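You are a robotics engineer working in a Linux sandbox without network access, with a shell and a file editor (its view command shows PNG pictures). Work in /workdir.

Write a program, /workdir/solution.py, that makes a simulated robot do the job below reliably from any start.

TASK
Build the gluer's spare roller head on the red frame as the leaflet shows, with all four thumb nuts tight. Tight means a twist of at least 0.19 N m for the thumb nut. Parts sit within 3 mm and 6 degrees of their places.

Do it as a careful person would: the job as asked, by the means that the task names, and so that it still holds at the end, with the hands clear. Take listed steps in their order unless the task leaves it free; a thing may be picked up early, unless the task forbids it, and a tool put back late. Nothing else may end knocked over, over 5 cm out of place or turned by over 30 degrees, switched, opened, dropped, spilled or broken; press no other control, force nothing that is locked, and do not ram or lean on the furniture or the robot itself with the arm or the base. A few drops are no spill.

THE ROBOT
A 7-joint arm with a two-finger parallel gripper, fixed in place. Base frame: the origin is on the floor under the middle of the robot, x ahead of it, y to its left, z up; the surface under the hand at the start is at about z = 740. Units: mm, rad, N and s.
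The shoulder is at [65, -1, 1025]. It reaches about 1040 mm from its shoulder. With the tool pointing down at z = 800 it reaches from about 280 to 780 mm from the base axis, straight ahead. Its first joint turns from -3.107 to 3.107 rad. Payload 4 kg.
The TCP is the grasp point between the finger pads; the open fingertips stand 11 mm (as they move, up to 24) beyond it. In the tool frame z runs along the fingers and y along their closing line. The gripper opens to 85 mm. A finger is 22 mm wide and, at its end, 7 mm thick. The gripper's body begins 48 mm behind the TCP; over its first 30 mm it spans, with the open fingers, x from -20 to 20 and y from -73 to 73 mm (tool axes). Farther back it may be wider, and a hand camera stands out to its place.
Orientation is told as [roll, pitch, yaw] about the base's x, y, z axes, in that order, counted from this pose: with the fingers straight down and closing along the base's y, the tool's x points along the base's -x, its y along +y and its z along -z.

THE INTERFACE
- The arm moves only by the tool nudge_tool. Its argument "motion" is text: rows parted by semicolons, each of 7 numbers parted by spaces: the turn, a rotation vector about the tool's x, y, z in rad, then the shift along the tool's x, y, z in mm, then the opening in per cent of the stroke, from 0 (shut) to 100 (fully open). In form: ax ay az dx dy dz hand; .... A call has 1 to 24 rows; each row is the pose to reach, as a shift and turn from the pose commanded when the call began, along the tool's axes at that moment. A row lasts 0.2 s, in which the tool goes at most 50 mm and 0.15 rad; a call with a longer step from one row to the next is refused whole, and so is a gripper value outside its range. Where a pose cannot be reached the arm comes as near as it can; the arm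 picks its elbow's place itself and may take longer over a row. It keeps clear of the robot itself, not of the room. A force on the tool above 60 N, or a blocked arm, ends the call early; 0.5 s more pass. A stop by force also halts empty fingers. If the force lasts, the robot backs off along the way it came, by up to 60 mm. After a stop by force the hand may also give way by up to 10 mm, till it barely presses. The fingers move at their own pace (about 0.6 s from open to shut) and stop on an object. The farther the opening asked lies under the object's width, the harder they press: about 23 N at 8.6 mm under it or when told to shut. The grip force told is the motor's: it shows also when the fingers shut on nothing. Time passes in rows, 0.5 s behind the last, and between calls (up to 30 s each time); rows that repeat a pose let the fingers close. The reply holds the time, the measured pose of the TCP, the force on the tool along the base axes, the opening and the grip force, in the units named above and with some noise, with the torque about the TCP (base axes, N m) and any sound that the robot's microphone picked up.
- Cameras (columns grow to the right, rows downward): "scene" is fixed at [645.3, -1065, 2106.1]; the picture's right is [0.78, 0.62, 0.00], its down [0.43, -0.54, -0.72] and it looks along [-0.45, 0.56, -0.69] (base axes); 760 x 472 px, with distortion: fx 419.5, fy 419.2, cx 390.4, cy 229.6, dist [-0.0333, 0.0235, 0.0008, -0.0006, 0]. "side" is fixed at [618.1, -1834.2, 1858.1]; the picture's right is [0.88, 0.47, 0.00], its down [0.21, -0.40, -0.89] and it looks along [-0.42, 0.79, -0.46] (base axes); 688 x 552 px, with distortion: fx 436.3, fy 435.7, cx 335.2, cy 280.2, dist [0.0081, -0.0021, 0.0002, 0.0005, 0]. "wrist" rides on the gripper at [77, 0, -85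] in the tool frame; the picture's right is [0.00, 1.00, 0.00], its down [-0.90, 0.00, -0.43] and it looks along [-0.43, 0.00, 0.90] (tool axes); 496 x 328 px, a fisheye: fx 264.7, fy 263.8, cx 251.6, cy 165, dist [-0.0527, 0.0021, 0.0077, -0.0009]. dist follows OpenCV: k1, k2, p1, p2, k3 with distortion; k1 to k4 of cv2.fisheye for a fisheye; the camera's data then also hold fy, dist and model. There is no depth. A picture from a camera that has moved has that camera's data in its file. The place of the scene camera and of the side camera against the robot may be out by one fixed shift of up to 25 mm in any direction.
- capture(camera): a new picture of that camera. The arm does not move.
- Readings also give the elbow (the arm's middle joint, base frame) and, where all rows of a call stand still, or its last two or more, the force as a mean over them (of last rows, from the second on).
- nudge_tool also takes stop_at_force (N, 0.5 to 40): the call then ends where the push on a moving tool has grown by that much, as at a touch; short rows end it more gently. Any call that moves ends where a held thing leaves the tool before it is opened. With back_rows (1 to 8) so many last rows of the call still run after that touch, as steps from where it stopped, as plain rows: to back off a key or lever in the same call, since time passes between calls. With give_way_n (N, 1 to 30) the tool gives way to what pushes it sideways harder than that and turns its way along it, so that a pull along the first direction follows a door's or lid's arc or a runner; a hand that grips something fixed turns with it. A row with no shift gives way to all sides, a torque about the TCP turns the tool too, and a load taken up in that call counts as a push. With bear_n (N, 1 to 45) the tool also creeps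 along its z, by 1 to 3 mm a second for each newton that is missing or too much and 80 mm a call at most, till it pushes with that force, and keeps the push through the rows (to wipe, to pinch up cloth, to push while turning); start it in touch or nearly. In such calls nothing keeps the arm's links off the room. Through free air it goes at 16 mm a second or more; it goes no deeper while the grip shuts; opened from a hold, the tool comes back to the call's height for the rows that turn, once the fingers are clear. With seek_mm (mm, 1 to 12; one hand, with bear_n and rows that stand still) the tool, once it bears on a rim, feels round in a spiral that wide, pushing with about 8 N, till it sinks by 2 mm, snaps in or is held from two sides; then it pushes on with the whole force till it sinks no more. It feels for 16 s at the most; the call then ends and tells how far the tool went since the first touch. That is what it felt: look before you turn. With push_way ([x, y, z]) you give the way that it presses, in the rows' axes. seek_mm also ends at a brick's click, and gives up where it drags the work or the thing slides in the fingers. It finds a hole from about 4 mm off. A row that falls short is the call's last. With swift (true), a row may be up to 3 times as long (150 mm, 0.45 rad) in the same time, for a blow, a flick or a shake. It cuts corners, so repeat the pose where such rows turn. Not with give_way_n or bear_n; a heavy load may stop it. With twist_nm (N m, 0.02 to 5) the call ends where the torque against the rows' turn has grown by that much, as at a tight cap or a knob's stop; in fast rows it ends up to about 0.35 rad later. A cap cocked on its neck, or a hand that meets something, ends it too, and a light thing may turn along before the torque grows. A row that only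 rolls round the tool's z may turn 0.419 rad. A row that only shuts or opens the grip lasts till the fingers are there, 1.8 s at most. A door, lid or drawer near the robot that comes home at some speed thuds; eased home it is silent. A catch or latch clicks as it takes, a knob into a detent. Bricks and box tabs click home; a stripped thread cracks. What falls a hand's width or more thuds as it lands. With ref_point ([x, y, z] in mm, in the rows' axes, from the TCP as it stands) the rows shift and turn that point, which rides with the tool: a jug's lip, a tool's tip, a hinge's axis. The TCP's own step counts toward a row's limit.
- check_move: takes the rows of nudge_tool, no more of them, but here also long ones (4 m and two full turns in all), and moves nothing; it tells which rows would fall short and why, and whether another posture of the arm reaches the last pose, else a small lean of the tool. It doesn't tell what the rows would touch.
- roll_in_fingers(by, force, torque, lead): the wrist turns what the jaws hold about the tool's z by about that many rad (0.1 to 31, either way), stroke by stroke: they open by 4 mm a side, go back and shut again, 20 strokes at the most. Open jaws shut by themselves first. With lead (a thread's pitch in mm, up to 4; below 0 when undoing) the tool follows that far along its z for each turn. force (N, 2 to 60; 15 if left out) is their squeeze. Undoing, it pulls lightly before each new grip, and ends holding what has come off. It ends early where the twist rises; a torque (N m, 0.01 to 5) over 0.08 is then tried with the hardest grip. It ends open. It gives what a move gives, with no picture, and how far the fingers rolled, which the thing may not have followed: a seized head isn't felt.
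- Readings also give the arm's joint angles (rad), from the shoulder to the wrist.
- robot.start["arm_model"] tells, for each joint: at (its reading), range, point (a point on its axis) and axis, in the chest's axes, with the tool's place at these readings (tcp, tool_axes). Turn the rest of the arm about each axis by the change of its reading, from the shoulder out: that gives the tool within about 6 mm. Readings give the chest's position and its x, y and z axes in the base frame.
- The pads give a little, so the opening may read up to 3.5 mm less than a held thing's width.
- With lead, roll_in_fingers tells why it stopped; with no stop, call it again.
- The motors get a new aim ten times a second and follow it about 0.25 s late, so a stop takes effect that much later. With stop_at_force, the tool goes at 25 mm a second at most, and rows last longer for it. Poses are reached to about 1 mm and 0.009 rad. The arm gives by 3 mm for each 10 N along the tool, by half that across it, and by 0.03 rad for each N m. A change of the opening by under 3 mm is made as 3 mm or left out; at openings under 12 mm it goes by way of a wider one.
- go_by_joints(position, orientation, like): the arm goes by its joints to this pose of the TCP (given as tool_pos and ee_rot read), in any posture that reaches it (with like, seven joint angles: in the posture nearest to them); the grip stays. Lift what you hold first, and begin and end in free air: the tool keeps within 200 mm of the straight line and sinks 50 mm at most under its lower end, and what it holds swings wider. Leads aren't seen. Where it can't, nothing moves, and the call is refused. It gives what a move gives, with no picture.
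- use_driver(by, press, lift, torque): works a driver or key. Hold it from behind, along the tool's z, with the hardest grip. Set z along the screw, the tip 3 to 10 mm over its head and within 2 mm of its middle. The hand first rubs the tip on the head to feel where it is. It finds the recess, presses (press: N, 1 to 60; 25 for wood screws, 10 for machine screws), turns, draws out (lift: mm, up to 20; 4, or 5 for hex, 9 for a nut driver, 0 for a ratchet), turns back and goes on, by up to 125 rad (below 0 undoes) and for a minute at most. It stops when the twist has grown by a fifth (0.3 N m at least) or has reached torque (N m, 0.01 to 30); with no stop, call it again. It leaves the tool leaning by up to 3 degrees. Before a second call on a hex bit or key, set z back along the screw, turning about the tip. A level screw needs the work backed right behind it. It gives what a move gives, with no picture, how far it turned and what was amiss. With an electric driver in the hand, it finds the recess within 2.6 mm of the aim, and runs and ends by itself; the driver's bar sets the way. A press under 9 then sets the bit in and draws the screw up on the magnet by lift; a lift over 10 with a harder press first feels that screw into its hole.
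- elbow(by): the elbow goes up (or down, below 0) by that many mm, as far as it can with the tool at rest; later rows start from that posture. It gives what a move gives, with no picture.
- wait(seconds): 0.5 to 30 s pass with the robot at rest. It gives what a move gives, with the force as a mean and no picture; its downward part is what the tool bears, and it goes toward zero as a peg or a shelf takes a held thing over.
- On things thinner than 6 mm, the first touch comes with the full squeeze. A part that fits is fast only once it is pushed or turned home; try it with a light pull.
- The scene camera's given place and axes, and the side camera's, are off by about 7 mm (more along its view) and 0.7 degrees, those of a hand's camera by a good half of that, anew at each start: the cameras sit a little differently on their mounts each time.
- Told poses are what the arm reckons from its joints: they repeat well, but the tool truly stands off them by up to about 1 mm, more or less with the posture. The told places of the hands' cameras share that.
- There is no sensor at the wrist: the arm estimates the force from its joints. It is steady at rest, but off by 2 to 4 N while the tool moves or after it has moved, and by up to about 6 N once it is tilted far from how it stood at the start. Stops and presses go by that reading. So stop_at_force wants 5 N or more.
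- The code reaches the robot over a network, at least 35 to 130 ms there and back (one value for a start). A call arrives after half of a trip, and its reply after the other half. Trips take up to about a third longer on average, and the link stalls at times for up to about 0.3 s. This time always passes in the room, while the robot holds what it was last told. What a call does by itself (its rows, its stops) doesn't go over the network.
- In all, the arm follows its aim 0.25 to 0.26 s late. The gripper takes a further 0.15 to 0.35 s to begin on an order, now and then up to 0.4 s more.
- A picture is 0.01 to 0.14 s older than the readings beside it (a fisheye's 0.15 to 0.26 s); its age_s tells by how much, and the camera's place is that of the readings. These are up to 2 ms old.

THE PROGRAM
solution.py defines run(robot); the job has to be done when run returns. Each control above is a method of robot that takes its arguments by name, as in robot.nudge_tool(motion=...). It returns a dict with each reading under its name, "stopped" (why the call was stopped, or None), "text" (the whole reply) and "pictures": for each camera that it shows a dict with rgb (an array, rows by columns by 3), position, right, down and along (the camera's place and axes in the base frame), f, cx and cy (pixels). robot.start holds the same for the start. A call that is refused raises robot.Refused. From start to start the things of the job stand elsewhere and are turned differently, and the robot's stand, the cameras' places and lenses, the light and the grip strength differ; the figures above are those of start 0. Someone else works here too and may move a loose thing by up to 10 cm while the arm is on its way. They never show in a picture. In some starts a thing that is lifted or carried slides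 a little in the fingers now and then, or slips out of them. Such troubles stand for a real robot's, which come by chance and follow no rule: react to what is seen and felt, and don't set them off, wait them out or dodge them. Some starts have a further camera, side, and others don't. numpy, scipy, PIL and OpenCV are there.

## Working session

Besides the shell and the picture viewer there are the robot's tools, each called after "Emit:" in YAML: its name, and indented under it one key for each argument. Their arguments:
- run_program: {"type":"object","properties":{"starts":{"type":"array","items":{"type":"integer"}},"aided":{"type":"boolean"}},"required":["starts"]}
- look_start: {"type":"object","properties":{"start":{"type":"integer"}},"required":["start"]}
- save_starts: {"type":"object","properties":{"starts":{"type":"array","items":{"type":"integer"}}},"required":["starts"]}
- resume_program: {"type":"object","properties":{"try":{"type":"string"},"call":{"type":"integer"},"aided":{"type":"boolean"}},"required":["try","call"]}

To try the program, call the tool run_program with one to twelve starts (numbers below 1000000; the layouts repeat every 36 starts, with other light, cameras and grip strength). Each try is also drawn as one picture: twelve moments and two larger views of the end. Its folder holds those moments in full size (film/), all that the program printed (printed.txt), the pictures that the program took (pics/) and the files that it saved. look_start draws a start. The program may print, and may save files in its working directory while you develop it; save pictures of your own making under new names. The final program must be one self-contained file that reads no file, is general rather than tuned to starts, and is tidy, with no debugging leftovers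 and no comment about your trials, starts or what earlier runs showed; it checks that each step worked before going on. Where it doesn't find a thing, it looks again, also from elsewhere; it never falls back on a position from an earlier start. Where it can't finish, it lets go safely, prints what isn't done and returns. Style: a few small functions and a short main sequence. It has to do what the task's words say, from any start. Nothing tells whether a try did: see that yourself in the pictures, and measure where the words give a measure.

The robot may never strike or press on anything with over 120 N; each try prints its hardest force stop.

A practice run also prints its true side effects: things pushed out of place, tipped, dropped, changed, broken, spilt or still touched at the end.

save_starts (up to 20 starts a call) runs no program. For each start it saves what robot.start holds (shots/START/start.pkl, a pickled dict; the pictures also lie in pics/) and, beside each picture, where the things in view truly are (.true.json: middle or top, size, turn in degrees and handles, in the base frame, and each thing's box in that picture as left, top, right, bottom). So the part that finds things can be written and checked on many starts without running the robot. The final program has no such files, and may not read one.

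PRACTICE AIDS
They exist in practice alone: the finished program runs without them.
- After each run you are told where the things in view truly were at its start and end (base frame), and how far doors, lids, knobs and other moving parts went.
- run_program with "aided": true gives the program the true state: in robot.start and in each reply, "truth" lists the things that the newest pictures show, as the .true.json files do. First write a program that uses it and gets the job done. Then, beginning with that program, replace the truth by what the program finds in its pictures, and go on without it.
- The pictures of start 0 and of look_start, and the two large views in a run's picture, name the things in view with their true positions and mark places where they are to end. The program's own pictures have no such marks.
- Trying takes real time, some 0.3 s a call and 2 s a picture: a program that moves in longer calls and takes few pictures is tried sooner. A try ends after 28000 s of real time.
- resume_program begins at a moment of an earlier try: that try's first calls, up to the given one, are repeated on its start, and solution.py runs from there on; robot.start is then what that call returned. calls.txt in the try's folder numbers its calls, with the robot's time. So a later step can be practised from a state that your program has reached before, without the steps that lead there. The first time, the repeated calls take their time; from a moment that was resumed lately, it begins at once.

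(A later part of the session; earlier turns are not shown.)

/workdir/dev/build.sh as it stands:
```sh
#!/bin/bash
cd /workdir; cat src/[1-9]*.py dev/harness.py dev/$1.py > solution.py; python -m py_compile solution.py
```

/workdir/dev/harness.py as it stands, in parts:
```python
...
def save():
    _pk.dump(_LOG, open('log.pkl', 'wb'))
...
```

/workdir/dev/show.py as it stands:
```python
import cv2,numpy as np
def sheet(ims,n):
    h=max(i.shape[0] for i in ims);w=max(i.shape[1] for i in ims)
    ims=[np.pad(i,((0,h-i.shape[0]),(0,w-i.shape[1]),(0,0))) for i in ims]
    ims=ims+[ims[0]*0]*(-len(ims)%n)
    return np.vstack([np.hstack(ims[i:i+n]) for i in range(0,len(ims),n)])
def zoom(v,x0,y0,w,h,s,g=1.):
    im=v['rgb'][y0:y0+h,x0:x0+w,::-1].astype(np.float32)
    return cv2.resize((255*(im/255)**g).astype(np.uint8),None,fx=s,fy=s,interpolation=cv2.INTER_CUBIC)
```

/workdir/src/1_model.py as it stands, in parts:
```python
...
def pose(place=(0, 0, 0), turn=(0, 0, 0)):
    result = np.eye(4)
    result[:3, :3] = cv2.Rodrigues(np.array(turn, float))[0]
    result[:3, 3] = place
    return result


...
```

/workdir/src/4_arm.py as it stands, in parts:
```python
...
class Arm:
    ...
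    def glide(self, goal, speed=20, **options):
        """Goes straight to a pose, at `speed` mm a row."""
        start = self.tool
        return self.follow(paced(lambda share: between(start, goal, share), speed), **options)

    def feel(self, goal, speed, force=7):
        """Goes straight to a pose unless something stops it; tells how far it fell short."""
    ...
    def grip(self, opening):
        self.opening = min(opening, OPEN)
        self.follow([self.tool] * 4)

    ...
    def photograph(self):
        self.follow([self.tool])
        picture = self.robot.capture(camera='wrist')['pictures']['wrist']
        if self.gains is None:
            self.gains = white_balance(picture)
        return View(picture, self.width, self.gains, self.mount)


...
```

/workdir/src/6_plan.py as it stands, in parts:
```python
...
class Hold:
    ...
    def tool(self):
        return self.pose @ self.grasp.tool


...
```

```bash
cd /workdir && cat src/6_plan.py src/7_work.py
```

```text
# ---------------------------------------------------------------- choosing grasps

APPROACH = 25  # the last stretch to a grasp runs along the fingers


@dataclass(eq=False)
class Grasp:
    tool: np.ndarray  # in the part's axes
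    pinch: Pinch
    cost: float


@dataclass(eq=False)
class Hold:
    """The gripper on a part, somewhere on the bench."""
    grasp: Grasp
    pose: np.ndarray
    opening: float  # with which the fingers come and go
    cost: float

    @property
    def tool(self):
        return self.pose @ self.grasp.tool


@lru_cache
def grasps(kind):
    found, skin = [], kind.shape.skin[::1 + len(kind.shape.skin) // 2000]
    swings = np.radians(np.arange(-50, 51, 10)) if kind.large else wrap(around(24))
    for pinch in kind.pinches:
        square = pose(pinch.middle, Z * np.pi / 2 * (1 - pinch.axis)) @ DOWN
        for flip, swing, depth, shift in product((0, np.pi), swings, pinch.depths, (0, 5, -5)):
            tool = square @ pose(turn=Z * flip) @ pose(turn=Y * swing) @ pose((shift, 0, depth - fingertip(pinch.width)))
            if not gripper(round(pinch.width + 3 * pinch.sense)).contains(apply(inv(tool), skin), 0.5).any():
                cost = pinch.cost + 0.15 * pinch.depths.index(depth) + 0.06 * abs(shift) + 0.3 * abs(np.sin(2 * swing))
                found.append(Grasp(tool, pinch, cost))
    return found


@lru_cache
def aliases(kind):
    """The turns that leave a part looking the same."""
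    middle, axes = pose(kind.shape.middle), np.eye(3)
    spins = [axes[0] * 0] if kind.round_about is None else around(24)[:, None] * axes[kind.round_about]
    halves = [axes[0] * 0] + [np.pi * axes[axis] for axis in kind.same_turned]
    return [middle @ pose(turn=spin) @ pose(turn=half) @ inv(middle) for spin, half in product(spins, halves)]


@lru_cache
def sweep(width, opening):
    """Points of the gripper as it comes in open and then shuts."""
    shut, wide = (np.vstack([skin[skin[:, 2] > -20], skin[::7]])
                  for skin in (gripper(round(w)).skin for w in (width, opening)))
    return np.vstack([shut, wide, wide[::3] - Z * APPROACH / 2, wide[::3] - Z * APPROACH])


class Stance:
    """A part at one place, and how the gripper can get at it there; `poses` are its variants with their costs."""

    def __init__(self, kind, poses, reliefs, plays=(14, 7), ceiling=TABLE + 60):
        self.grasps, self.reliefs, self.plays, self.holds = grasps(kind), reliefs, plays, {}
        self.poses = np.array([T @ alias for (T, _), alias in product(poses, aliases(kind))])
        self.tools = self.poses @ np.array([grasp.tool for grasp in self.grasps])[:, None]
        self.costs = strain(self.tools) + np.repeat([cost for _, cost in poses], len(aliases(kind)))
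        lifted = np.array([pose(Z * (ceiling - apply(T, kind.shape.edges)[:, 2].min())) for T in self.poses]) @ self.tools
        self.costs[np.isinf(strain(lifted) + strain(self.tools @ pose(-Z * APPROACH)))] = np.inf

    def hold(self, index):
        """The easiest hold with one of the grasps."""
        if index not in self.holds:
            grasp, costs = self.grasps[index], self.costs[index]
            best = Hold(grasp, None, OPEN, np.inf)
            for option, play in product(np.argsort(costs), self.plays):
                if costs[option] >= best.cost:
                    break
                opening, tool = min(grasp.pinch.width + play * grasp.pinch.sense, OPEN), self.tools[index, option]
                points = sweep(grasp.pinch.width, opening)
                if all(self.reliefs[0].gap(apply(tool, some)) > 1 for some in (points[::97], points)):
                    tight = sum(np.clip(3 - relief.gap(apply(tool, points)), 0, 4) for relief in self.reliefs[1:])
                    cost = costs[option] + 0.2 * self.plays.index(play) + 0.06 * tight
                    best = min(best, Hold(grasp, self.poses[option], opening, cost), key=lambda hold: hold.cost)
            self.holds[index] = best
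        return self.holds[index]


def transfer(start, end, limit=np.inf):
    """The cost and the two holds of the easiest way to carry a part from one stance to another."""
    bounds = start.costs.min(1) + end.costs.min(1) + [grasp.cost for grasp in start.grasps]
    best = (limit, None, None)
    for index in np.argsort(bounds):
        if bounds[index] >= best[0]:
            break
        if end.hold(index).cost < best[0]:
            cost = start.grasps[index].cost + start.hold(index).cost + end.hold(index).cost
            best = min(best, (cost, start.hold(index), end.hold(index)), key=lambda way: way[0])
    return best


def seated(kind, frame, seat, reliefs):
    """The stance at a seat, or as little above it as lets the gripper in."""
    rises = [THREAD] if kind is NUT else np.arange(0, kind.slide + 1, 2)
    stance = Stance(kind, [(frame @ pose(seat + Z * rise), 0.1 * rise) for rise in rises], reliefs, (8, 3.5), TABLE + STUD_TOP + 8)
    if kind is NUT:
        stance.costs[stance.tools[..., 2, 2] > -0.999] = np.inf
    return stance


def lying(part, reliefs, failed):
    """The stance where a part lies; the light comb may be pinched askew, and then swings true."""
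    flange = pose(part.kind.pinches[0].middle)
    cants = np.radians(np.arange(-40, 41, 8)) if part.kind is COMB else [0]
    stance = Stance(part.kind, [(part.pose @ flange @ pose(turn=X * cant) @ inv(flange), 5 * abs(cant)) for cant in cants], reliefs)
    for tool in failed:
        apart = norm((stance.tools - tool)[..., :3, 3], axis=-1) / 6 + norm(np.cross(stance.tools[..., :3, 1], tool[:3, 1]), axis=-1) * 2
        stance.costs += np.exp(-apart)
    return stance


def resting(bench, part, tilt):
    """Poses in which a part can be put down on level, bare places within easy reach, upright or on its side."""
    shape, room, poses = part.kind.shape, 0, []
    for level in (TABLE, BOARD):
        free = cv2.medianBlur(np.uint8(bench.bare), 5) * (bench.ground == level) * (1 - bench.footprint(bench.things(part), 6))
        room += CELL * cv2.distanceTransform(free, cv2.DIST_L2, 5)
    effort = abs(norm(bench.cells[..., :2] - SHOULDER[:2], axis=2) - 540) / 8 + norm(bench.cells - part.middle * (1, 1, 0), axis=2) / 40
    for yaw in around(1 if part.kind.round_about == 2 and not tilt else 24 if part.kind.large else 12):
        T = pose(turn=Z * yaw) @ pose(turn=Y * tilt) @ pose(-shape.middle)
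        edges = apply(T, shape.edges)
        clear = cv2.erode(room, filled(np.zeros((73, 73)), [cv2.convexHull(np.float32(edges[:, :2] / CELL + 36))]))
        score = np.where(clear > 6, clear.clip(0, 45) - effort, -np.inf)
        for _ in range(3):
            cell = np.unravel_index(score.argmax(), score.shape)
            if score[cell] > -np.inf:
                poses.append((pose(bench.cells[cell] + Z * (bench.ground[cell] - edges[:, 2].min())) @ T, (45 - score[cell]) / 100))
                score[norm(bench.cells - bench.cells[cell], axis=2) < 80] = -np.inf
    return poses


def plan(bench, part, seat=None):
    """Two holds for carrying a part, and whether that takes it to its seat or only to a handier pose."""
    kind, reliefs = part.kind, [Relief(bench, margin, part) for margin in (0, 2, 4)]
    start = lying(part, reliefs, bench.failed)
    end = seat and seated(kind, bench.frame, seat, reliefs)
    cost, *holds = transfer(start, end) if seat else (np.inf, None, None)
    best = (cost - 2, *holds, True)
    upright = resting(bench, part, 0) if best[0] > 0 else []
    for T, cost in upright:
        stop = Stance(kind, [(T, cost)], reliefs)
        best = detour(best, start, stop, transfer(stop, end or stop)[0])
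    if best[1] is None and upright and not kind.large:
        righted = Stance(kind, upright, reliefs)
        for T, cost in resting(bench, part, np.pi / 2):
            stop = Stance(kind, [(T, cost)], reliefs)
            best = detour(best, start, stop, transfer(stop, righted)[0])
    return best[1] and best[1:]


def detour(best, start, stop, onward):
    """The better of a plan and the way by a stop, from which it costs so much onward."""
    if onward < best[0]:
        cost, *holds = transfer(start, stop, best[0] - onward)
        if holds[0]:
            return (cost + onward, *holds, False)
    return best


# ---------------------------------------------------------------- handling the parts

IN_HAND = np.array([2, 0.8, 0.6, 0.04, 0.1, 0.03])  # how sure a held part's pose is, in the tool's axes
SLID = np.array([5, 0.8, 5, 0.04, 0.3, 0.03])
NEARBY = np.array([2, 2, 2, 0.003, 0.003, 0.02])
TWIST = 0.3  # N m, with a margin over the 0.19 that counts as tight


class Grip:
    """A part in the fingers, from taking it to letting it go."""

    def __init__(self, arm, bench, part, hold):
        self.arm, self.bench, self.part, self.pinch = arm, bench, part, hold.grasp.pinch
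        self.name, self.held = part.kind.name, inv(hold.grasp.tool)  # the part's pose in the tool's axes

    def holds(self):
        width = self.pinch.width
        return width - min(4, width / 2) < self.arm.width < width + 2.5

    def check(self):
        if not self.holds():
            raise Trouble(f'the {self.name} is not in the fingers')

    def take(self, hold):
        arm = self.arm
        arm.travel(hold.tool @ pose(-Z * APPROACH), Relief(self.bench, 25), hold.opening)
        arm.settle(hold.tool @ pose(-Z * APPROACH), 0.5)
        short = arm.feel(hold.tool, 3)
        if short < 4:
            arm.settle(hold.tool @ pose(-Z * (short + 0.5) * (short > 1.5)), 0.5)
            self.held = pose((inv(arm.tool) @ hold.tool)[:3, 3] * (1, 0, 1)) @ self.held
            arm.grip(0 if self.pinch.sense > 0 else self.pinch.width + 12)
        if DEBUG: DEBUG('grip', short, arm.width, arm.reply['gripper_force'])
        if not self.holds():
            self.bench.failed.append(hold.tool)
            self.let_go(hold)
            raise Trouble(f'the fingers got no grip on the {self.name}')
        arm.feel(pose(Z * 30) @ arm.tool, 8, 30)
        self.check()

    def let_go(self, hold):
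        self.part.pose = self.arm.tool @ self.held if self.holds() else self.part.pose
        self.arm.grip(hold.opening)
        self.arm.feel(self.arm.tool @ pose(-Z * APPROACH), 8, 15)

    def carry(self, tool):
        try:
            self.arm.travel(tool, Relief(self.bench, 25, self.part), load=apply(self.held, self.part.kind.shape.edges))
        finally:
            self.part.pose = self.arm.tool @ self.held
        self.check()

    def look(self):
        """Takes a picture and finds in it how the part sits in the fingers."""
        view, kind = self.arm.photograph(), self.part.kind
        self.check()
        pads = view.tool @ pose(Z * (fingertip(self.pinch.width) - 5))
        poses = [pads @ pose(turn=Y * swing) @ inv(pads) @ view.tool @ self.held for swing in np.arange(-8, 9) * 0.08]
        shifts = lattice(np.arange(-8, 9), (0,), np.arange(-3, 13)) * 1.5 @ view.tool[:3, :3].T
        steady = judge(kind, fit(kind.shape, view.tool @ self.held, [view], IN_HAND, axes=view.tool), [view])
        slid = max((judge(kind, fit(kind.shape, T, [view], SLID, axes=view.tool), [view])
                    for T in [steady.pose, *search(kind, [view], poses, shifts)]), key=lambda sighting: sighting.worth)
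        self.part.pose = (slid if slid.worth > steady.worth + 0.05 * steady.length else steady).pose
        if DEBUG: DEBUG('hand', self.part, view, self.held, steady, slid)
        self.held = inv(view.tool) @ self.part.pose
        return view

    def tool_for(self, T):
        """The tool pose that brings the part to a pose, if the arm can take it."""
        tool = T @ inv(self.held)
        if strain(tool) == np.inf or Relief(self.bench, 0, self.part).gap(apply(tool, sweep(self.pinch.width, self.pinch.width))) < -2:
            raise Trouble(f'the {self.name} has shifted too far in the fingers')
        return tool

    def put_down(self, hold):
        self.carry(pose(Z * 25) @ hold.tool)
        self.look()
        self.arm.feel(self.tool_for(hold.pose), 2, 6)
        self.let_go(hold)

    def put_back(self, hold):
        self.carry(pose(Z * 40) @ hold.tool)
        self.arm.feel(hold.tool, 2, 6)
        self.let_go(hold)

    def insert(self, hold, seat):
        """Brings the part over its guides, aims it by sight and lowers it."""
        arm, bench, kind = self.arm, self.bench, self.part.kind
        place = inv(bench.frame) @ hold.pose
        rise = apply(place, kind.shape.middle)[2] - kind.shape.middle[2] - seat[2]
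        high, low = STUD_TOP + 6 - apply(place, kind.shape.edges)[:, 2].min(), max(kind.entry + 4 - seat[2] - rise, 3)

        def tool(height):
            return bench.frame @ pose(Z * height) @ place @ inv(self.held)
        self.carry(tool(high))
        for height in (high, low, low, low):
            arm.feel(tool(height), 10, 10)
            for _ in range(3):
                arm.settle(tool(height), 0.4)
                view = self.look()
                frame = fit(FRAME.shape, bench.frame, [view], NEARBY, bench.things()[1:])
                if DEBUG: DEBUG('frame', bench, frame, view)
                bench.shift_frame(frame)
                self.tool_for(bench.frame @ place)
                if height > low or norm((arm.tool - tool(height))[:3, 3]) < 2:
                    break
            arm.settle(tool(height))
            if height == low and self.lower(tool(0), low):
                return
        raise Trouble(f'the {self.name} does not go into its place')

    def lower(self, goal, height):
        """Lowers the part, slowly where its guides take it and at the end, and feels for the way if it catches."""
        arm, inside = self.arm, max(height - 10, 0)
        for level, speed in ((inside, 1), (min(inside, 4), 4), (0, 1)):
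            if (arm.tool - goal)[2, 3] > level + 0.5 and arm.feel(pose(Z * level) @ goal, speed, 6) > 2:
                break
        if DEBUG: DEBUG('lowered', (arm.tool - goal)[2, 3], height)
        self.check()
        if (arm.tool - goal)[2, 3] > 2.5:
            arm.follow([arm.tool] * 2, bear_n=10, seek_mm=3, push_way=[float(v) for v in -arm.tool[2, :3]])
            if DEBUG: DEBUG('seek', (arm.tool - goal)[:3, 3] @ self.bench.frame[:3, :3], (arm.reply['stopped'] or '')[:70])
            self.check()
        return (arm.tool - goal)[2, 3] < 3


def tighten(arm, bench, seat):
    """Screws down the nut that sits on a stud between the fingers."""
    arm.grip(NUT.pinches[0].width + 10)
    yaw = np.arctan2(arm.tool[1, 1], arm.tool[0, 1]) - np.pi / 2
    arm.settle(pose(apply(bench.frame, seat + Z * (THREAD + 6 + fingertip(24))), Z * yaw) @ DOWN)
    for _ in range(5):
        reply = arm.read(arm.robot.roll_in_fingers(by=31, force=15, torque=TWIST, lead=1.0))
        if DEBUG: DEBUG('roll', reply['text'].split('fingers rolled')[-1], arm.tool[2, 3] - TABLE - seat[2] - fingertip(24), reply['joint angles'][6])
        if reply['stopped']:
            return 'torque asked for' in reply['stopped']
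    return False


def sits_at(bench, part, seat, views):
    """Whether the views show a part at a seat."""
    kind, others, T = part.kind, bench.things(part), bench.frame @ pose(seat)
    fits = [fit(kind.shape, guess, views, (6, 6, 6, 0.2, 0.2, 0.2), others, (6, 4, 3, 2, 1.5, 1.5))
            for guess in (T, pose(Z * 5) @ T, part.pose)]
    best = max((judge(kind, guess, views, others) for guess in fits), key=lambda sighting: sighting.worth)
    misses = [inv(T @ alias) @ best.pose for alias in aliases(kind)]
    tilt = min(norm(turn_of(miss) * (np.arange(3) != kind.round_about)) for miss in misses)
    shift = norm(apply(best.pose, kind.shape.middle) - apply(T, kind.shape.middle))
    part.pose = best.pose
    if DEBUG: DEBUG('check', bench, part, views, T, shift, tilt, best)
    return best.edges > 0.3 and shift < 2.4 and tilt < 0.09


def inspect(arm, bench, part):
    """Finds a loose part's pose from close by."""
    views, before = [], Part(part.kind, part.pose)
    for least in (0.5, 0.38):
        views += look_at(arm, bench, part.middle, 230 if part.kind.large else 175, 0.5, 3, part, views)
        merit = bench.pinpoint(part, views)
        if DEBUG: DEBUG('inspect', part, merit, views)
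        if merit > least:
            return
        if merit < 0.2:
            break
    bench.parts.remove(part)
    bench.mistaken.append(before)
    part.pose = before.pose
    raise Trouble(f'the {part.kind.name} is not where it was')


def move(arm, bench, part, seat=None):
    """One go at a loose part: builds it in, or puts it down where it is easier to take."""
    inspect(arm, bench, part)
    way = plan(bench, part, seat)
    if not way:
        return False
    start, end, final = way
    if DEBUG: DEBUG('plan', part, start, end, final)
    grip = Grip(arm, bench, part, start)
    try:
        grip.take(start)
        if not final:
            grip.put_down(end)
            return True
        grip.insert(end, seat)
    except Trouble:
        if grip.holds():
            grip.put_back(start)
        raise
    done = True
    if part.kind is NUT:
        done = tighten(arm, bench, seat)
        end.opening = max(end.opening, arm.width)
    grip.let_go(end)
    middle = apply(bench.frame, seat + part.kind.shape.middle)
    if sits_at(bench, part, seat, look_at(arm, bench, middle, 200, 0.4, 2, part)) and done:
        part.pose, part.seat = bench.frame @ pose(seat), seat
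    return True


def build_in(arm, bench, kind, seat):
    """Keeps at one seat until a part sits in it."""
    place, trouble = bench.frame[:3, 3], f'no {kind.name} is to be seen'
    for attempt in range(10):
        loose = [part for part in bench.parts if part.seat is None]
        ours = sorted((part for part in loose if part.kind is kind), key=lambda part: norm(part.middle - apply(bench.frame, seat)))
        if not ours:
            look_again(arm, bench, kind, place)
            continue
        part = ours[0]
        try:
            if not any(move(arm, bench, part, seat) for part in ours):
                trouble = f'there is no way to take hold of the {kind.name}'
                neighbours = sorted(loose, key=lambda other: norm(other.middle - part.middle))[1:3]
                any(move(arm, bench, other) for other in neighbours)
        except Trouble as error:
            if DEBUG: DEBUG('TROUBLE', str(error))
            trouble, place = error, part.middle
            look_again(arm, bench, kind, place)
        if any(part.seat == seat and part.kind is kind for part in bench.parts):
            return
    raise Trouble(trouble)


# ---------------------------------------------------------------- the frame

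STUD_REACH = 688  # from the shoulder, for a tool that points straight down


def farthest_stud(frame):
    return norm((apply(frame, NUT.seats) - SHOULDER)[:, :2], axis=1).max()


def slide_frame(arm, bench, goal, height, yaw, width):
    """Pinches one of the frame's towers at this height, slides the frame to a pose and finds it anew."""
    grips = [pose(place, Z * (yaw + half)) @ DOWN for place in towers(height + fingertip(width)) for half in (0, np.pi)]
    grip = min(grips, key=lambda grip: strain(pose(Z * 45) @ bench.frame @ grip) + strain(goal @ grip))
    arm.travel(pose(Z * 45) @ bench.frame @ grip, Relief(bench, 25), width + 12)
    if arm.feel(bench.frame @ grip, 4) < 3:
        arm.grip(0)
        if abs(arm.width - width) < 3:
            arm.glide(goal @ grip, 4, stop_at_force=40)
            if DEBUG: DEBUG('slid', arm.reply['wrist_force'], arm.reply['stopped'], arm.width)
            moved = arm.tool @ inv(grip)
            bench.shift_frame(pose((*moved[:2, 3], TABLE), Z * turn_of(moved)[2]))
        arm.grip(width + 12)
    arm.feel(pose(Z * 45) @ arm.tool, 8, 15)
    views = look_at_frame(arm, bench)
    guesses = [bench.frame @ grip @ pose(turn=Z * turn) @ inv(grip) for turn in np.arange(-3, 4) * 0.06]
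    fits = [fit(FRAME.shape, T, views, UPRIGHT, bench.things()[1:], (10, 8, 6, 4, 3, 2, 1.5)) for T in guesses]
    bench.shift_frame(max((judge(FRAME, T, views, bench.things()[1:]) for T in fits), key=lambda seen: seen.worth).pose)
    if DEBUG: DEBUG('frame now', (bench.frame - goal)[:3, 3], np.degrees(turn_of(inv(goal) @ bench.frame)[2]), farthest_stud(bench.frame))


def bring_within_reach(arm, bench):
    """Draws the frame nearer, over free mat, if its far studs are out of reach."""
    taken = (bench.ground > TABLE) + 3.0 * bench.footprint(bench.things()[1:], 6) + 0.3 * (bench.area == 0)

    def effort(goal):
        corners = np.vstack([apply(T, lattice((-117, 117), (-82, 82), (0,))) for T in (bench.frame, goal)])
        swept = filled(taken, [cv2.convexHull(np.float32((corners[:, :2] - bench.corner) / CELL - 0.5))])
        return norm((goal - bench.frame)[:3, 3]) + (swept * taken).sum()
    for _ in range(3):
        if farthest_stud(bench.frame) > STUD_REACH:
            goals = [pose(shift) @ bench.frame for shift in lattice(*[np.arange(-150, 151, 6)] * 2, (0,))]
            goal = min((goal for goal in goals if 8 < STUD_REACH - farthest_stud(goal) < 20), key=effort)
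            slide_frame(arm, bench, goal, 122, 0, 70)


def put_frame_back(arm, bench, home):
    for _ in range(3):
        away = inv(home) @ bench.frame
        if norm(away[:3, 3]) < 30 and norm(turn_of(away)) < 0.3:
            return
        slide_frame(arm, bench, home, 144.5, np.pi / 2, 18)
    raise Trouble('the frame is not back in its place')


def run(robot):
    arm, steps = Arm(robot), [(kind, seat) for kind in LEAFLET for seat in kind.seats]
    try:
        bench = survey(arm)
        if DEBUG: DEBUG('state', bench)
        home = bench.frame
        bring_within_reach(arm, bench)
        while steps:
            build_in(arm, bench, *steps[0])
            del steps[0]
        put_frame_back(arm, bench, home)
        print('The roller head is built and its four nuts are tight.')
    except (Trouble, robot.Refused) as trouble:
        print(f'Stopped: {trouble}. Not built in:', ', '.join(kind.name for kind, _ in steps) or 'nothing')
```

```bash
cd /workdir && cat runs/013_start0/log.txt | cut -c1-220; echo; cat runs/013_start4/log.txt | cut -c1-220; echo; head -20 runs/013_start12/log.txt | cut -c1-220; ls -la --time-style=full-iso runs/013_*/log.txt
```

```text
p15 state missing []
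p18 == glue trough [804. 126. 761.] tilt 8 merit 0.68 t 121.7
p18 plan w58 o72 lean15 c0.1 > w58 o72 lean20 c0.5 at [  8. 575. 740.] tip [-3.  0. 14.] False
p18 grip 1.31 58.4 22.3
p19 hand [-0.7  0.5  0.4 -0.1 -0.5 -0.1] e0.77
p22 == glue trough [  9. 575. 754.] tilt 1 merit 0.61 t 193.3
p22 plan w24 o10 lean1 c0.0 > w24 o16 lean0 c0.5 at [480. 292. 753.] tip [ 0.  0. 12.] True
p22 grip 0.41 36.3 0.0
p22 TROUBLE the fingers got no grip on the glue trough
p25 again missing []
p28 == glue trough [  8. 576. 753.] tilt 1 merit 0.62 t 246.2
p28 plan w24 o10 lean1 c0.9 > w24 o16 lean0 c0.5 at [480. 292. 753.] tip [ 0.  0. 12.] True
p28 grip 0.57 37.0 0.1
p28 TROUBLE the fingers got no grip on the glue trough
p31 again missing []
p34 == glue trough [  8. 576. 753.] tilt 1 merit 0.62 t 297.2
p34 plan w24 o10 lean1 c0.9 > w24 o20 lean0 c0.9 at [480. 292. 755.] tip [-5.  0. 12.] True
p34 grip 0.5 37.0 0.0
p34 TROUBLE the fingers got no grip on the glue trough
p37 again missing []
p40 == glue trough [  8. 575. 754.] tilt 1 merit 0.62 t 356.2
p40 plan w24 o10 lean1 c1.1 > w24 o20 lean0 c0.9 at [480. 292. 755.] tip [-5. -0. 12.] True
p40 grip 0.53 37.3 0.0
p40 TROUBLE the fingers got no grip on the glue trough
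p43 again missing []
p46 == glue trough [  8. 577. 753.] tilt 1 merit 0.61 t 410.9
p46 plan w24 o10 lean1 c1.7 > w24 o20 lean0 c0.9 at [480. 292. 755.] tip [ 5.  0. 12.] True
p46 grip 0.81 31.4 0.2
p46 TROUBLE the fingers got no grip on the glue trough
p49 again missing []
p52 == glue trough [  7. 577. 753.] tilt 1 merit 0.62 t 466.6
p52 plan w2 o16 lean1 c0.1 > w2 o16 lean0 c0.1 at [  8. 575. 740.] tip [  0. -28.  10.] False
p52 grip 1.1 2.6 17.9
p53 hand [-0.2  0.5  1.3 -0.  -0.7  0.1] e0.66
p56 == glue trough [  8. 576. 754.] tilt 1 merit 0.61 t 513.1
p56 plan w2 o16 lean1 c0.1 > w2 o16 lean0 c0.1 at [  8. 575. 740.] tip [ 0. 28. 10.] False
p56 grip 0.83 2.6 18.9
p57 hand [-0.3  0.5  0.8 -0.1 -1.1  0.2] e0.69
p60 == glue trough [  9. 576. 753.] tilt 1 merit 0.62 t 563.9
p60 plan w2 o16 lean1 c0.1 > w2 o16 lean0 c0.1 at [  8. 575. 740.] tip [  0. -28.  10.] False
p60 grip 0.38 2.6 18.6
p61 hand [ 0.3  0.2 -1.2 -1.   0.3  0.4] e0.53 SLID [-2.9  0.2  1.8  0.3  0.1  0.3] e0.65
p64 == glue trough [ 11. 577. 754.] tilt 1 merit 0.62 t 611.8
p64 plan w2 o16 lean1 c0.1 > w2 o16 lean0 c0.1 at [  8. 575. 740.] tip [  0. -28.  10.] False
p64 grip 0.72 2.6 18.3
p64 TROUBLE the glue trough is not in the fingers
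p67 again missing []

p15 state missing []
p15 slid [7.8, 8.5, -9.0] None 70.5
p19 frame now [ 2.08  0.22 -0.49] -1.65 679.65
p22 == glue trough [884. 265. 762.] tilt 1 merit 0.66 t 174.8
p25 == chrome roller [769. 252. 774.] tilt 1 merit 0.54 t 198.4
p25 plan w36 o50 lean14 c0.1 > w36 o50 lean15 c0.8 at [125. 774. 758.] tip [ 0.  0. -8.] False
p25 grip 0.9 35.9 21.3
p26 hand [-0.2  0.2 -0.3  0.  -0.5  0.4] e0.37
p29 == glue trough [884. 265. 762.] tilt 2 merit 0.67 t 270.2
p32 == keeper block [773. 129. 759.] tilt 1 merit 0.70 t 292.3
p32 plan w41 o55 lean14 c0.1 > w41 o55 lean15 c0.6 at [818.  -6. 740.] tip [-6.  0.  6.] False
p32 grip 0.59 40.8 21.5
p33 hand [-0.1  0.4  0.4  0.1  0.2 -0.2] e0.72
p36 == glue trough [884. 265. 762.] tilt 1 merit 0.66 t 354.1
p39 == tall bearing block [736. 162. 773.] tilt 0 merit 0.53 t 372.8
p39 plan w21 o35 lean0 c0.0 > w21 o35 lean0 c0.4 at [683. 198. 749.] tip [ 0.  0. 23.] False
p39 grip 0.66 20.8 22.1
p40 hand [ 0.8  0.3 -0.1  0.1  0.8  0.2] e0.54
p43 == glue trough [884. 265. 762.] tilt 2 merit 0.66 t 426.2
p46 == stripper comb [811. 430. 753.] tilt 13 merit 0.66 t 446.2
p49 == short bearing block [681. 248. 760.] tilt 0 merit 0.69 t 471.3
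p49 plan w21 o35 lean0 c0.0 > w21 o35 lean0 c0.4 at [629. 264. 749.] tip [-0. -0. 15.] False
p49 grip 0.81 21.3 22.1
p50 hand [ 0.2  0.2  0.2  0.8  1.2 -0.3] e0.62
p53 == glue trough [884. 265. 762.] tilt 1 merit 0.67 t 529.9
p56 == stripper comb [811. 430. 753.] tilt 12 merit 0.67 t 549.8
p59 == tall bearing block [682. 199. 773.] tilt 0 merit 0.53 t 571.7
p59 plan w21 o35 lean0 c0.0 > w21 o35 lean0 c0.4 at [683. 198. 749.] tip [ 0.  0. 23.] False
p59 grip 0.73 21.3 21.6
p60 hand [ 0.1  0.4 -0.3 -0.8  1.1  0.1] e0.52
p63 == glue trough [884. 265. 762.] tilt 1 merit 0.67 t 623.9
p66 == stripper comb [811. 431. 753.] tilt 13 merit 0.64 t 644.1
p69 == tall bearing block [683. 199. 773.] tilt 0 merit 0.58 t 666.2
p69 plan w21 o35 lean0 c0.0 > w21 o35 lean0 c0.4 at [683. 198. 749.] tip [ 0.  0. 23.] False
p69 grip 0.93 21.3 21.8
p70 hand [-0.   0.3 -0.2 -0.3  0.6 -0.1] e0.53
p73 == glue trough [883. 265. 762.] tilt 1 merit 0.67 t 717.1
p76 == stripper comb [811. 430. 753.] tilt 13 merit 0.66 t 738.8
p79 == tall bearing block [682. 198. 773.] tilt 0 merit 0.57 t 762.2
p79 plan w21 o35 lean0 c0.0 > w21 o35 lean0 c0.4 at [683. 198. 749.] tip [ 0.  0. 23.] False
p79 grip 0.58 20.8 22.1
p80 hand [-0.   0.2 -0.3 -0.1  0.5  0.4] e0.52
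p83 == glue trough [883. 265. 762.] tilt 2 merit 0.67 t 810.3
p86 == stripper comb [811. 430. 753.] tilt 12 merit 0.66 t 830.5
p89 == tall bearing block [683. 199. 773.] tilt 1 merit 0.53 t 851.9
p89 plan w21 o35 lean1 c0.0 > w21 o35 lean0 c0.4 at [683. 198. 749.] tip [ 0.  0. 23.] False
p89 grip 0.47 20.8 21.9
p90 hand [ 0.7  0.3 -0.4 -0.2  1.4  0.2] e0.50
p93 == glue trough [883. 265. 762.] tilt 2 merit 0.67 t 902.2
p96 == stripper comb [811. 430. 753.] tilt 12 merit 0.66 t 922.4
p99 == tall bearing block [682. 199. 773.] tilt 0 merit 0.58 t 944.5
p99 plan w21 o35 lean0 c0.0 > w21 o35 lean0 c0.4 at [683. 198. 749.] tip [ 0.  0. 23.] False
p99 grip 0.31 20.8 21.5
p100 hand [-0.3  0.1 -0.2  0.2  0.1  0.5] e0.51
p103 == glue trough [884. 265. 763.] tilt 1 merit 0.68 t 991.8
p106 == stripper comb [811. 430. 753.] tilt 12 merit 0.66 t 1012.3
p109 == tall bearing block [683. 198. 773.] tilt 0 merit 0.58 t 1033.2
p109 plan w21 o35 lean0 c0.0 > w21 o35 lean0 c0.4 at [683. 198. 749.] tip [ 0.  0. 23.] False
p109 grip 0.94 20.8 21.7
p110 hand [ 0.4  0.1 -0.5  0.7  1.7  0.5] e0.52

p15 state missing []
p15 slid [6.8, 7.4, 0.4] None 70.0
p19 frame now [ 6.88  2.7  -0.34] -0.86 686.34
p22 == glue trough [877. 217. 762.] tilt 1 merit 0.73 t 167.0
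p22 plan w2 o16 lean19 c0.3 > w2 o16 lean20 c0.6 at [118. 683. 740.] tip [65. -3.  7.] False
p22 grip 1.42 2.7 16.6
p23 hand [-0.6  0.   0.8  1.6  2.4  0.8] e0.51 SLID [-2.5 -0.4  5.1 -0.3  2.5 -0.1] e0.69
p26 == glue trough [118. 685. 753.] tilt 0 merit 0.71 t 228.7
p26 plan w24 o10 lean0 c0.0 > w24 o16 lean0 c0.5 at [538. 358. 752.] tip [ 0.  0. 12.] True
p26 grip 0.36 36.7 0.0
p26 TROUBLE the fingers got no grip on the glue trough
p29 again missing []
p32 == glue trough [118. 686. 753.] tilt 0 merit 0.70 t 277.6
p32 plan w24 o10 lean0 c1.0 > w24 o16 lean0 c0.5 at [538. 358. 752.] tip [ 0.  0. 12.] True
p32 grip 1.07 37.1 0.2
p32 TROUBLE the fingers got no grip on the glue trough
p35 again missing []
p38 == glue trough [118. 686. 753.] tilt 0 merit 0.72 t 331.6
p38 plan w24 o10 lean0 c1.8 > w24 o16 lean0 c0.5 at [538. 358. 752.] tip [ 0.  0. 12.] True
p38 grip 0.47 36.7 0.0
-rw-r--r-- 1 agent agent 2480 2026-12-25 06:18:59.612027168 +0000 runs/013_start0/log.txt
-rw-r--r-- 1 agent agent 2547 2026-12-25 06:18:43.340026574 +0000 runs/013_start11/log.txt
-rw-r--r-- 1 agent agent 2641 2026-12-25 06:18:08.672025307 +0000 runs/013_start12/log.txt
-rw-r--r-- 1 agent agent 2583 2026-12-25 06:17:31.876023962 +0000 runs/013_start14/log.txt
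-rw-r--r-- 1 agent agent 2528 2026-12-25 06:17:59.376024967 +0000 runs/013_start16/log.txt
-rw-r--r-- 1 agent agent 2584 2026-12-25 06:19:00.460027199 +0000 runs/013_start19/log.txt
-rw-r--r-- 1 agent agent 2461 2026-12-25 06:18:27.788026005 +0000 runs/013_start3/log.txt
-rw-r--r-- 1 agent agent 3511 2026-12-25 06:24:39.292039583 +0000 runs/013_start4/log.txt
```

View /workdir/runs/013_start0/film.png

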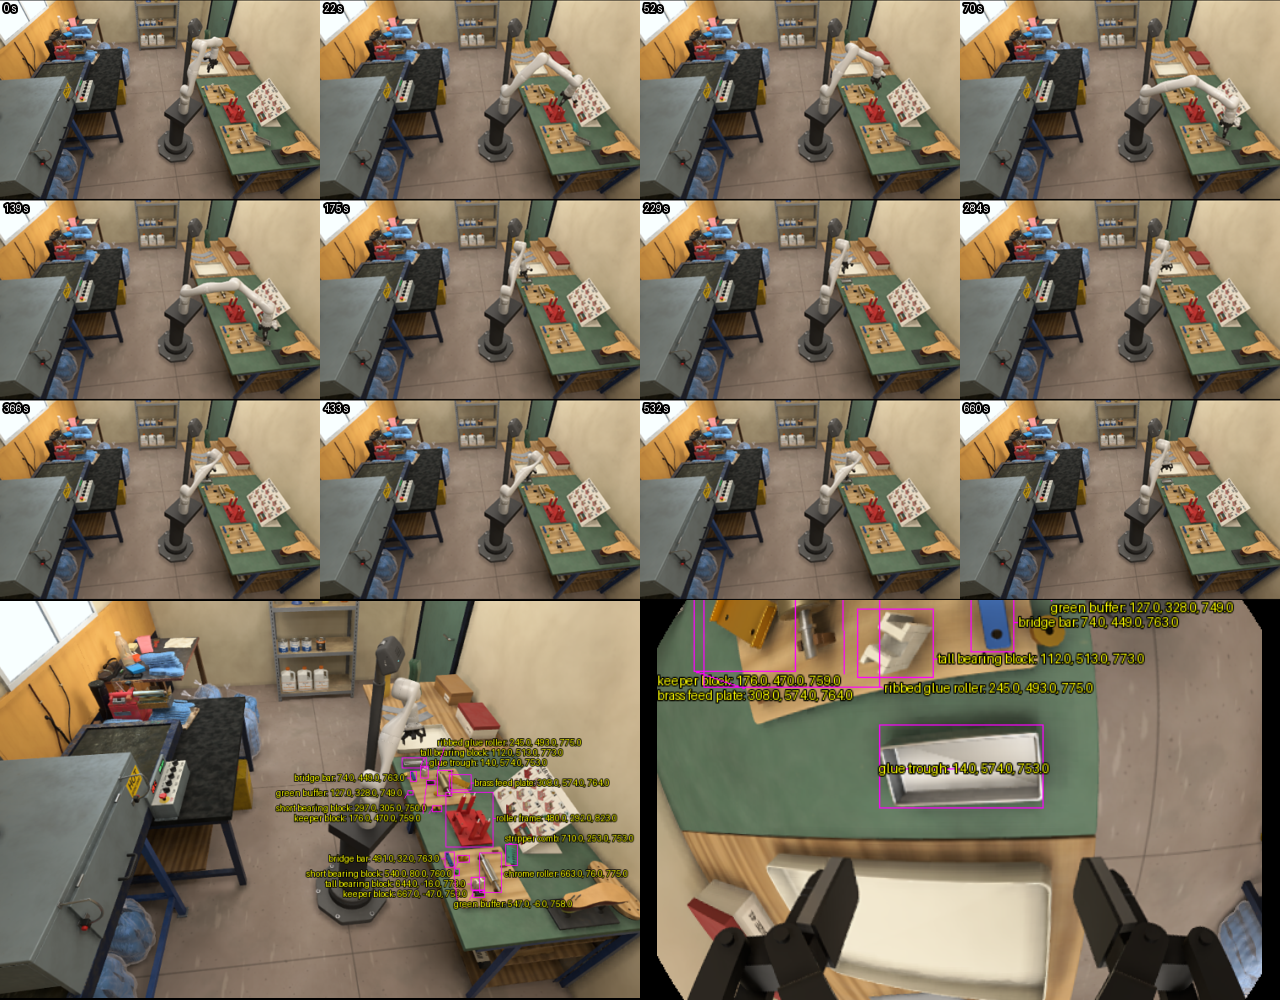

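```bash
cd /workdir && grep -h "grip " runs/013_start*/log.txt | awk '{print $3,$4,$5}' | tr '\n' ';'; echo; cat runs/010_start1/log.txt 2>/dev/null | head -40 | cut -c1-200; cat runs/011_start1/log.txt 2>/dev/null | head -40 | cut -c1-200; cat dev/x2.py dev/x3.py; ls runs/013_start0 runs/013_start0/film
```

```text
1.31 58.4 22.3;0.41 36.3 0.0;the fingers got;0.57 37.0 0.1;the fingers got;0.5 37.0 0.0;the fingers got;0.53 37.3 0.0;the fingers got;0.81 31.4 0.2;the fingers got;1.1 2.6 17.9;0.83 2.6 18.9;0.38 2.6 18.6;0.72 2.6 18.3;0.75 36.0 0.0;the fingers got;0.49 2.9 26.0;0.48 36.0 0.1;the fingers got;0.85 36.4 0.1;the fingers got;0.53 36.8 0.0;the fingers got;0.38 2.9 26.4;0.85 2.9 26.3;0.95 2.9 26.2;0.56 36.4 0.0;the fingers got;0.46 3.2 26.8;1.42 2.7 16.6;0.36 36.7 0.0;the fingers got;1.07 37.1 0.2;the fingers got;0.47 36.7 0.0;the fingers got;0.86 37.1 0.0;the fingers got;0.7 2.7 16.4;1.05 2.7 16.7;0.19 2.7 17.0;0.95 2.7 16.5;1.08 2.7 16.7;0.8 2.8 25.3;0.78 36.8 0.0;the fingers got;0.82 36.3 0.0;the fingers got;0.88 36.8 0.0;the fingers got;0.35 36.3 0.2;the fingers got;0.35 2.8 25.8;0.85 36.8 0.1;the fingers got;1.19 2.8 25.7;0.93 2.8 25.5;1.28 2.8 25.1;0.89 2.9 29.1;0.63 36.8 0.1;the fingers got;0.92 36.8 0.1;the fingers got;0.65 36.8 0.0;the fingers got;0.82 36.8 0.1;the fingers got;0.71 0.0 26.6;the fingers got;0.53 36.8 0.0;the fingers got;0.27 36.8 0.1;the fingers got;0.96 36.8 0.1;the fingers got;0.68 36.8 0.1;the fingers got;1.16 2.7 27.4;0.73 37.1 0.0;the fingers got;0.72 37.1 0.0;the fingers got;0.79 36.3 0.1;the fingers got;0.62 36.7 0.1;the fingers got;0.54 2.7 27.6;0.98 36.7 0.0;the fingers got;0.68 0.0 25.5;the fingers got;0.89 36.3 0.1;the fingers got;0.53 37.1 0.0;the fingers got;0.71 2.7 38.4;0.68 36.9 0.0;the fingers got;0.28 36.9 0.2;the fingers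 got;0.44 36.9 0.1;the fingers got;1.11 36.3 0.1;the fingers got;1.05 2.7 38.3;0.87 2.7 38.0;0.75 2.7 38.2;0.36 2.7 38.4;0.84 36.3 0.1;the fingers got;0.9 35.9 21.3;0.59 40.8 21.5;0.66 20.8 22.1;0.81 21.3 22.1;0.73 21.3 21.6;0.93 21.3 21.8;0.58 20.8 22.1;0.47 20.8 21.9;0.31 20.8 21.5;0.94 20.8 21.7;
def quick_frame(arm):
    start = bearings(arm.tool)[0]
    views = [overview(arm, 0.5)]
    frame = spot_frame(Bench(views[0].eye), views)
    bench = Bench(frame[:3, 3]); bench.frame = frame
    close = look_at(arm, bench, frame[:3, 3] + Z * 60, 260, 0.3, 4)
    bench.frame, arm.mount = calibrate(frame, views + close)
    return bench
def run(robot):
    try:
        arm=Arm(robot); bench=quick_frame(arm); F=bench.frame
        if norm(apply(F,(85,0,0))[:2])>norm(apply(F,(-85,0,0))[:2]): F=F@pose(turn=Z*np.pi)
        R=Relief(bench,25)
        def probe(tag,place,yaw,w,z0,z1,top,halves=(0,)):
            arm.opening=w; T=min([F@pose((*place,z0),Z*(yaw+h))@DOWN for h in halves],key=strain); arm.travel(T,R); arm.settle(T)
            ok=arm.glide(pose(-Z*(z0-z1))@T,2,stop_at_force=6); z=arm.tool[2,3]-740
            print(tag,'w',w,'free' if ok else 'hit','behind tcp %.1f up %.1f'%(top-z,top-z+fingertip(w)),end=' | ')
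            arm.glide(T,15)
        for w in (52,54): probe('ledge',(0,0),0,w,95,45,71,(0,np.pi))
        for y in (16,20,24,26): probe('ledge lat%.1f'%(41.6-y),(0,y),0,0.1,100,45,71,(0,np.pi))
        print()
        for y in (0,2,-2,5,-5,12,26): probe('palm dx%d'%y,(85.2,y),np.pi/2,28,112,45,142.5)
        probe('palm dx0',(85.2,0),np.pi/2,36,112,45,142.5)
        print()
        for d,dy in ((26,0),(34,0),(45,0),(60,0),(77,0),(90,0),(100,0),(77,12),(77,18),(77,26),(45,18)): probe('cam %d %d'%(d,dy),(85.2+d,26+dy),0,0.1,110,42,166)
    finally: save()
def run(robot):
    try:
        arm=Arm(robot); bench=survey(arm); note('state',state(bench))
        for kind in LEAFLET:
            for seat in kind.seats:
                try: build_in(arm,bench,kind,seat)
                except (Trouble,StopIteration) as e:
                    say('TROUBLE',e); print('trouble',kind.name,e); arm.grip(arm.width+8)
                save()
    finally: save()
runs/013_start0:
calls.txt
film
film.png
log.pkl
log.txt
pics
printed.txt
solution.py

runs/013_start0/film:
00_0s.png
01_22s.png
02_52s.png
03_70s.png
04_139s.png
05_175s.png
06_229s.png
07_284s.png
08_366s.png
09_433s.png
10_532s.png
11_660s.png
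```

```bash
cd /workdir && cat runs/010_start1/printed.txt; echo; cat runs/011_start1/printed.txt; echo; grep -n "probe" runs/010_start1/solution.py | cut -c1-200; sed -n 1,12p runs/013_start0/calls.txt | cut -c1-160; grep -n "" runs/013_start0/calls.txt | sed -n 118,140p | cut -c1-150
```

```text
(0, 0) 0 44 w 44.1 ok False tcp z 52.1 tip 30.0 [-1.1, 0.5, 1.0] stopped in row 15: the force on the tool changed by as much 
(0, 0) 0 50 w 50.1 ok False tcp z 52.9 tip 31.8 [1.0, 0.3, 0.3] stopped in row 15: the force on the tool changed by as much 
(0, 0) 0 56 w 56.1 ok False tcp z 80.9 tip 61.0 [0.1, 0.1, 1.3] stopped in row 17: the force on the tool changed by as much 
(0, 0) 0 60 w 60.3 ok False tcp z 83.8 tip 64.8 [1.0, 0.0, 1.5] stopped in row 15: the force on the tool changed by as much 
(0, 0) 0 66 w 66.3 ok False tcp z 82.5 tip 65.0 [-0.3, 1.1, 1.4] stopped in row 15: the force on the tool changed by as much 
(0, 0) 0 72 w 72.0 ok False tcp z 86.1 tip 70.4 [-0.6, -1.6, 2.5] stopped in row 11: the force on the tool changed by as much 
(0, 0) 0 80 w 80.4 ok False tcp z 83.5 tip 70.5 [0.6, -1.5, 2.7] stopped in row 11: the force on the tool changed by as much 
(0, 0) 0 0.1 w 0.0 ok False tcp z 37.4 tip 13.2 [0.0, -0.2, 1.8] stopped in row 16: the force on the tool changed by as much 
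(85.2, 0) 1.5707963267948966 20 w 20.1 ok True tcp z 69.2 tip 44.9 [0.2, 0.1, 0.6] 
(85.2, 0) 1.5707963267948966 28 w 27.9 ok True tcp z 68.8 tip 44.9 [-1.0, -1.2, -0.7] 
grip 12.0 31.7
4 0.6 [4.7, 3.7, 1.9] None
8 4.8 [11.0, 4.3, 1.0] None
12 10.8 [10.9, 6.1, -0.2] None
20 18.7 [12.3, 4.8, -0.7] None
time: 169.2
tool_pos: [447.2, 226.8, 895.1]
ee_rot: [-0.002, -0.002, 2.423]
wrist_force: [12.3, 4.8, -0.7]
ft_torque: [0.29, -0.22, -0.77]
gripper_width: 12.3
gripper_force: 31.9
joint angles: [0.974, 0.55, 0.667, 1.751, -0.403, 0.981, -0.869]
elbow: [191.1, 180.9, 1382.1]
joints allow a turn about the tool's z of: [2.793, -5.236]
chest position: [0.2, 0.2, 1024.7]
chest axes: [[1.0, 0.0, -0.0003], [0.0, 1.0, -0.0001], [0.0003, 0.0001, 1.0]]

ledge w 52 hit behind tcp 18.2 up 38.9 | ledge w 54 hit behind tcp -8.2 up 12.1 | ledge lat25.6 w 0.1 hit behind tcp -10.2 up 14.0 | ledge lat21.6 w 0.1 hit behind tcp -11.1 up 13.1 | ledge lat17.6 w 0.1 hit behind tcp -9.9 up 14.3 | ledge lat15.6 w 0.1 hit behind tcp -10.0 up 14.2 | 
palm dx0 w 28 hit behind tcp 77.0 up 100.9 | palm dx2 w 28 hit behind tcp 77.0 up 100.9 | palm dx-2 w 28 hit behind tcp 76.0 up 99.9 | palm dx5 w 28 hit behind tcp 50.0 up 73.9 | palm dx-5 w 28 hit behind tcp 50.7 up 74.6 | palm dx12 w 28 hit behind tcp 27.4 up 51.3 | palm dx26 w 28 hit behind tcp 24.9 up 48.8 | palm dx0 w 36 hit behind tcp 76.6 up 99.7 | 
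cam 26 0 w 0.1 hit behind tcp 100.1 up 124.3 | cam 34 0 w 0.1 hit behind tcp 102.4 up 126.6 | cam 45 0 w 0.1 hit behind tcp 112.5 up 136.7 | cam 60 0 w 0.1 hit behind tcp 105.7 up 129.9 | cam 77 0 w 0.1 hit behind tcp 87.5 up 111.7 | cam 90 0 w 0.1 hit behind tcp 85.3 up 109.5 | cam 100 0 w 0.1 free behind tcp 124.1 up 148.3 | cam 77 12 w 0.1 hit behind tcp 88.0 up 112.2 | cam 77 18 w 0.1 hit behind tcp 109.5 up 133.7 | cam 77 26 w 0.1 free behind tcp 124.1 up 148.3 | cam 45 18 w 0.1 free behind tcp 123.9 up 148.1 | 
1152:        def probe(place,yaw,w,z0,z1):
1158:        for w in (44,50,56,60,66,72,80): probe((0,0),0,w,80,25)
1159:        probe((0,0),0,0.1,30,5)
1160:        probe((85.2,0),np.pi/2,20,100,45)
1161:        probe((85.2,0),np.pi/2,28,100,45)
1 5.5 s nudge_tool
2 6.3 s nudge_tool
3 7.1 s nudge_tool
4 7.2 s capture
5 11.1 s nudge_tool
6 11.9 s nudge_tool
7 12.8 s nudge_tool
8 12.9 s capture
9 17.2 s nudge_tool
10 18.0 s nudge_tool
11 18.2 s capture
12 21.7 s nudge_tool
118:118 245.4 s nudge_tool
119:119 246.2 s nudge_tool
120:120 246.3 s capture
121:121 254.8 s nudge_tool
122:122 257.8 s nudge_tool
123:123 258.6 s nudge_tool
124:124 259.4 s nudge_tool
125:125 261.5 s nudge_tool
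126:126 263.3 s nudge_tool
127:127 265.3 s nudge_tool
128:128 266.3 s nudge_tool
129:129 269.1 s nudge_tool
130:130 269.9 s nudge_tool
131:131 270.1 s capture
132:132 273.7 s nudge_tool
133:133 274.6 s nudge_tool
134:134 274.7 s capture
135:135 280.2 s nudge_tool
136:136 282.8 s nudge_tool
137:137 283.6 s nudge_tool
138:138 283.8 s capture
139:139 286.1 s nudge_tool
140:140 286.9 s nudge_tool
```

```bash
cd /workdir && awk '$2>190 && $2<225' runs/013_start0/calls.txt; cat dev/lib.py dev/v.py
```

```text
89 190.6 s nudge_tool
90 192.4 s nudge_tool
91 193.3 s nudge_tool
92 193.4 s capture
93 202.4 s nudge_tool
94 203.2 s nudge_tool
95 204.1 s nudge_tool
96 204.9 s nudge_tool
97 207.9 s nudge_tool
98 210.0 s nudge_tool
99 212.2 s nudge_tool
100 214.2 s nudge_tool
101 215.2 s nudge_tool
102 218.0 s nudge_tool
103 218.8 s nudge_tool
104 218.9 s capture
105 222.6 s nudge_tool
106 223.5 s nudge_tool
107 223.6 s capture
import os
os.environ['OMP_NUM_THREADS']=os.environ['OPENBLAS_NUM_THREADS']='1'
import glob,pickle,time,os,sys
sys.path.insert(0,'/workdir/dev')
for f in sorted(glob.glob('/workdir/src/[1-9]*.py')): exec(compile(open(f).read(),f,'exec'))
from show import sheet
def draw(v,things,sc=1.,box=None,others=()):
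    im=np.ascontiguousarray(v.lens['rgb'][:,:,::-1]); x0=y0=0
    U=[v.visible(s,T,others)[1] for s,T in things]
    if box:
        c=v.project(apply(things[0][1],things[0][0].middle)); x0,y0=np.clip(c-box,0,[496-2*box,328-2*box]).astype(int); im=im[y0:y0+2*box,x0:x0+2*box]
    im=cv2.resize(im,None,fx=sc,fy=sc,interpolation=cv2.INTER_CUBIC)
    for uv in U:
        for q in ((uv-[x0,y0]+.5)*sc-.5): cv2.circle(im,tuple(int(x) for x in q*8),5 if sc<2 else 7,(255,255,0),-1,cv2.LINE_AA,3)
    return im
def survey_views(s,mount=np.eye(4)):
    A=pickle.load(open(f'/workdir/runs/007_start{s}/views.pkl','rb')); g=white_balance(A[0])
    return A,[View(p,p['width'],g,mount) for p in A[:13]]
STARTS=(0,1,3,4,5,11,12,14,15,16,17,19)
KINDS={k.name:k for k in LEAFLET}
class Log:
    def __init__(s,run):
        s.d=pickle.load(open(glob.glob(f'/workdir/runs/{run}/log.pkl')[0],'rb')); s.notes=s.d['notes']; s.c={}
    def view(s,i):
        if i not in s.c:
            p=dict(s.d['pics'][i]); p['rgb']=cv2.imdecode(p['png'],1); s.c[i]=View(p,p['width'],s.d['gains'],s.d['mount']); s.c[i].index=i
        return s.c[i]
    def bench(s,st):
        B=Bench(st[0][:3,3]); B.frame=st[0]; B.parts=[Part(KINDS[n],T,seat) for n,T,seat in st[1]]; return B
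# v.py RUN scale cols idx...  : draws the noted poses on the given pictures
from lib import *
L=Log(sys.argv[1]); sc=float(sys.argv[2]); S=[]
for a in sys.argv[4:]:
    i=int(a.rstrip('cr')); v=L.view(i); th={}
    for n in L.notes:
        if len(n)==5 and i in n[4]: th[n[2]]=((KINDS.get(n[2]) or FRAME).shape,n[3])
    th=list(th.values())
    if 'r' in a: im=cv2.resize(v.lens['rgb'][:,:,::-1],None,fx=sc,fy=sc,interpolation=cv2.INTER_CUBIC)
    elif 'c' in a: im=draw(v,th,sc*2.4,68,th[:1] if len(th)>1 else ())
    else: im=draw(v,th[:1],sc)
    S.append(cv2.putText(np.ascontiguousarray(im),str(i),(4,14),0,.5,(255,255,255),1))
cv2.imwrite('pics/a.png',sheet(S,int(sys.argv[3])))
```

```bash
cd /workdir && cat > dev/x4.py <<'EOF'
def run(robot):
    try:
        arm=Arm(robot); arm.opening=36; T=arm.tool
        print(arm.tool[:3,3], arm.width)
        arm.photograph()
        for w in (36,42,48,56,70):
            arm.grip(w); print(w, arm.width, arm.reply['gripper_force'], arm.reply['wrist_force'], arm.tool[2,3].round(1), arm.reply['stopped'])
            arm.photograph()
            arm.glide(pose(Z*30)@T,5); print('  up', arm.width, arm.reply['gripper_force'], arm.reply['wrist_force'], arm.reply['stopped'])
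            arm.photograph()
            arm.feel(T,3)
    finally: save()
EOF
dev/build.sh x4
```

```text
(no output)
```

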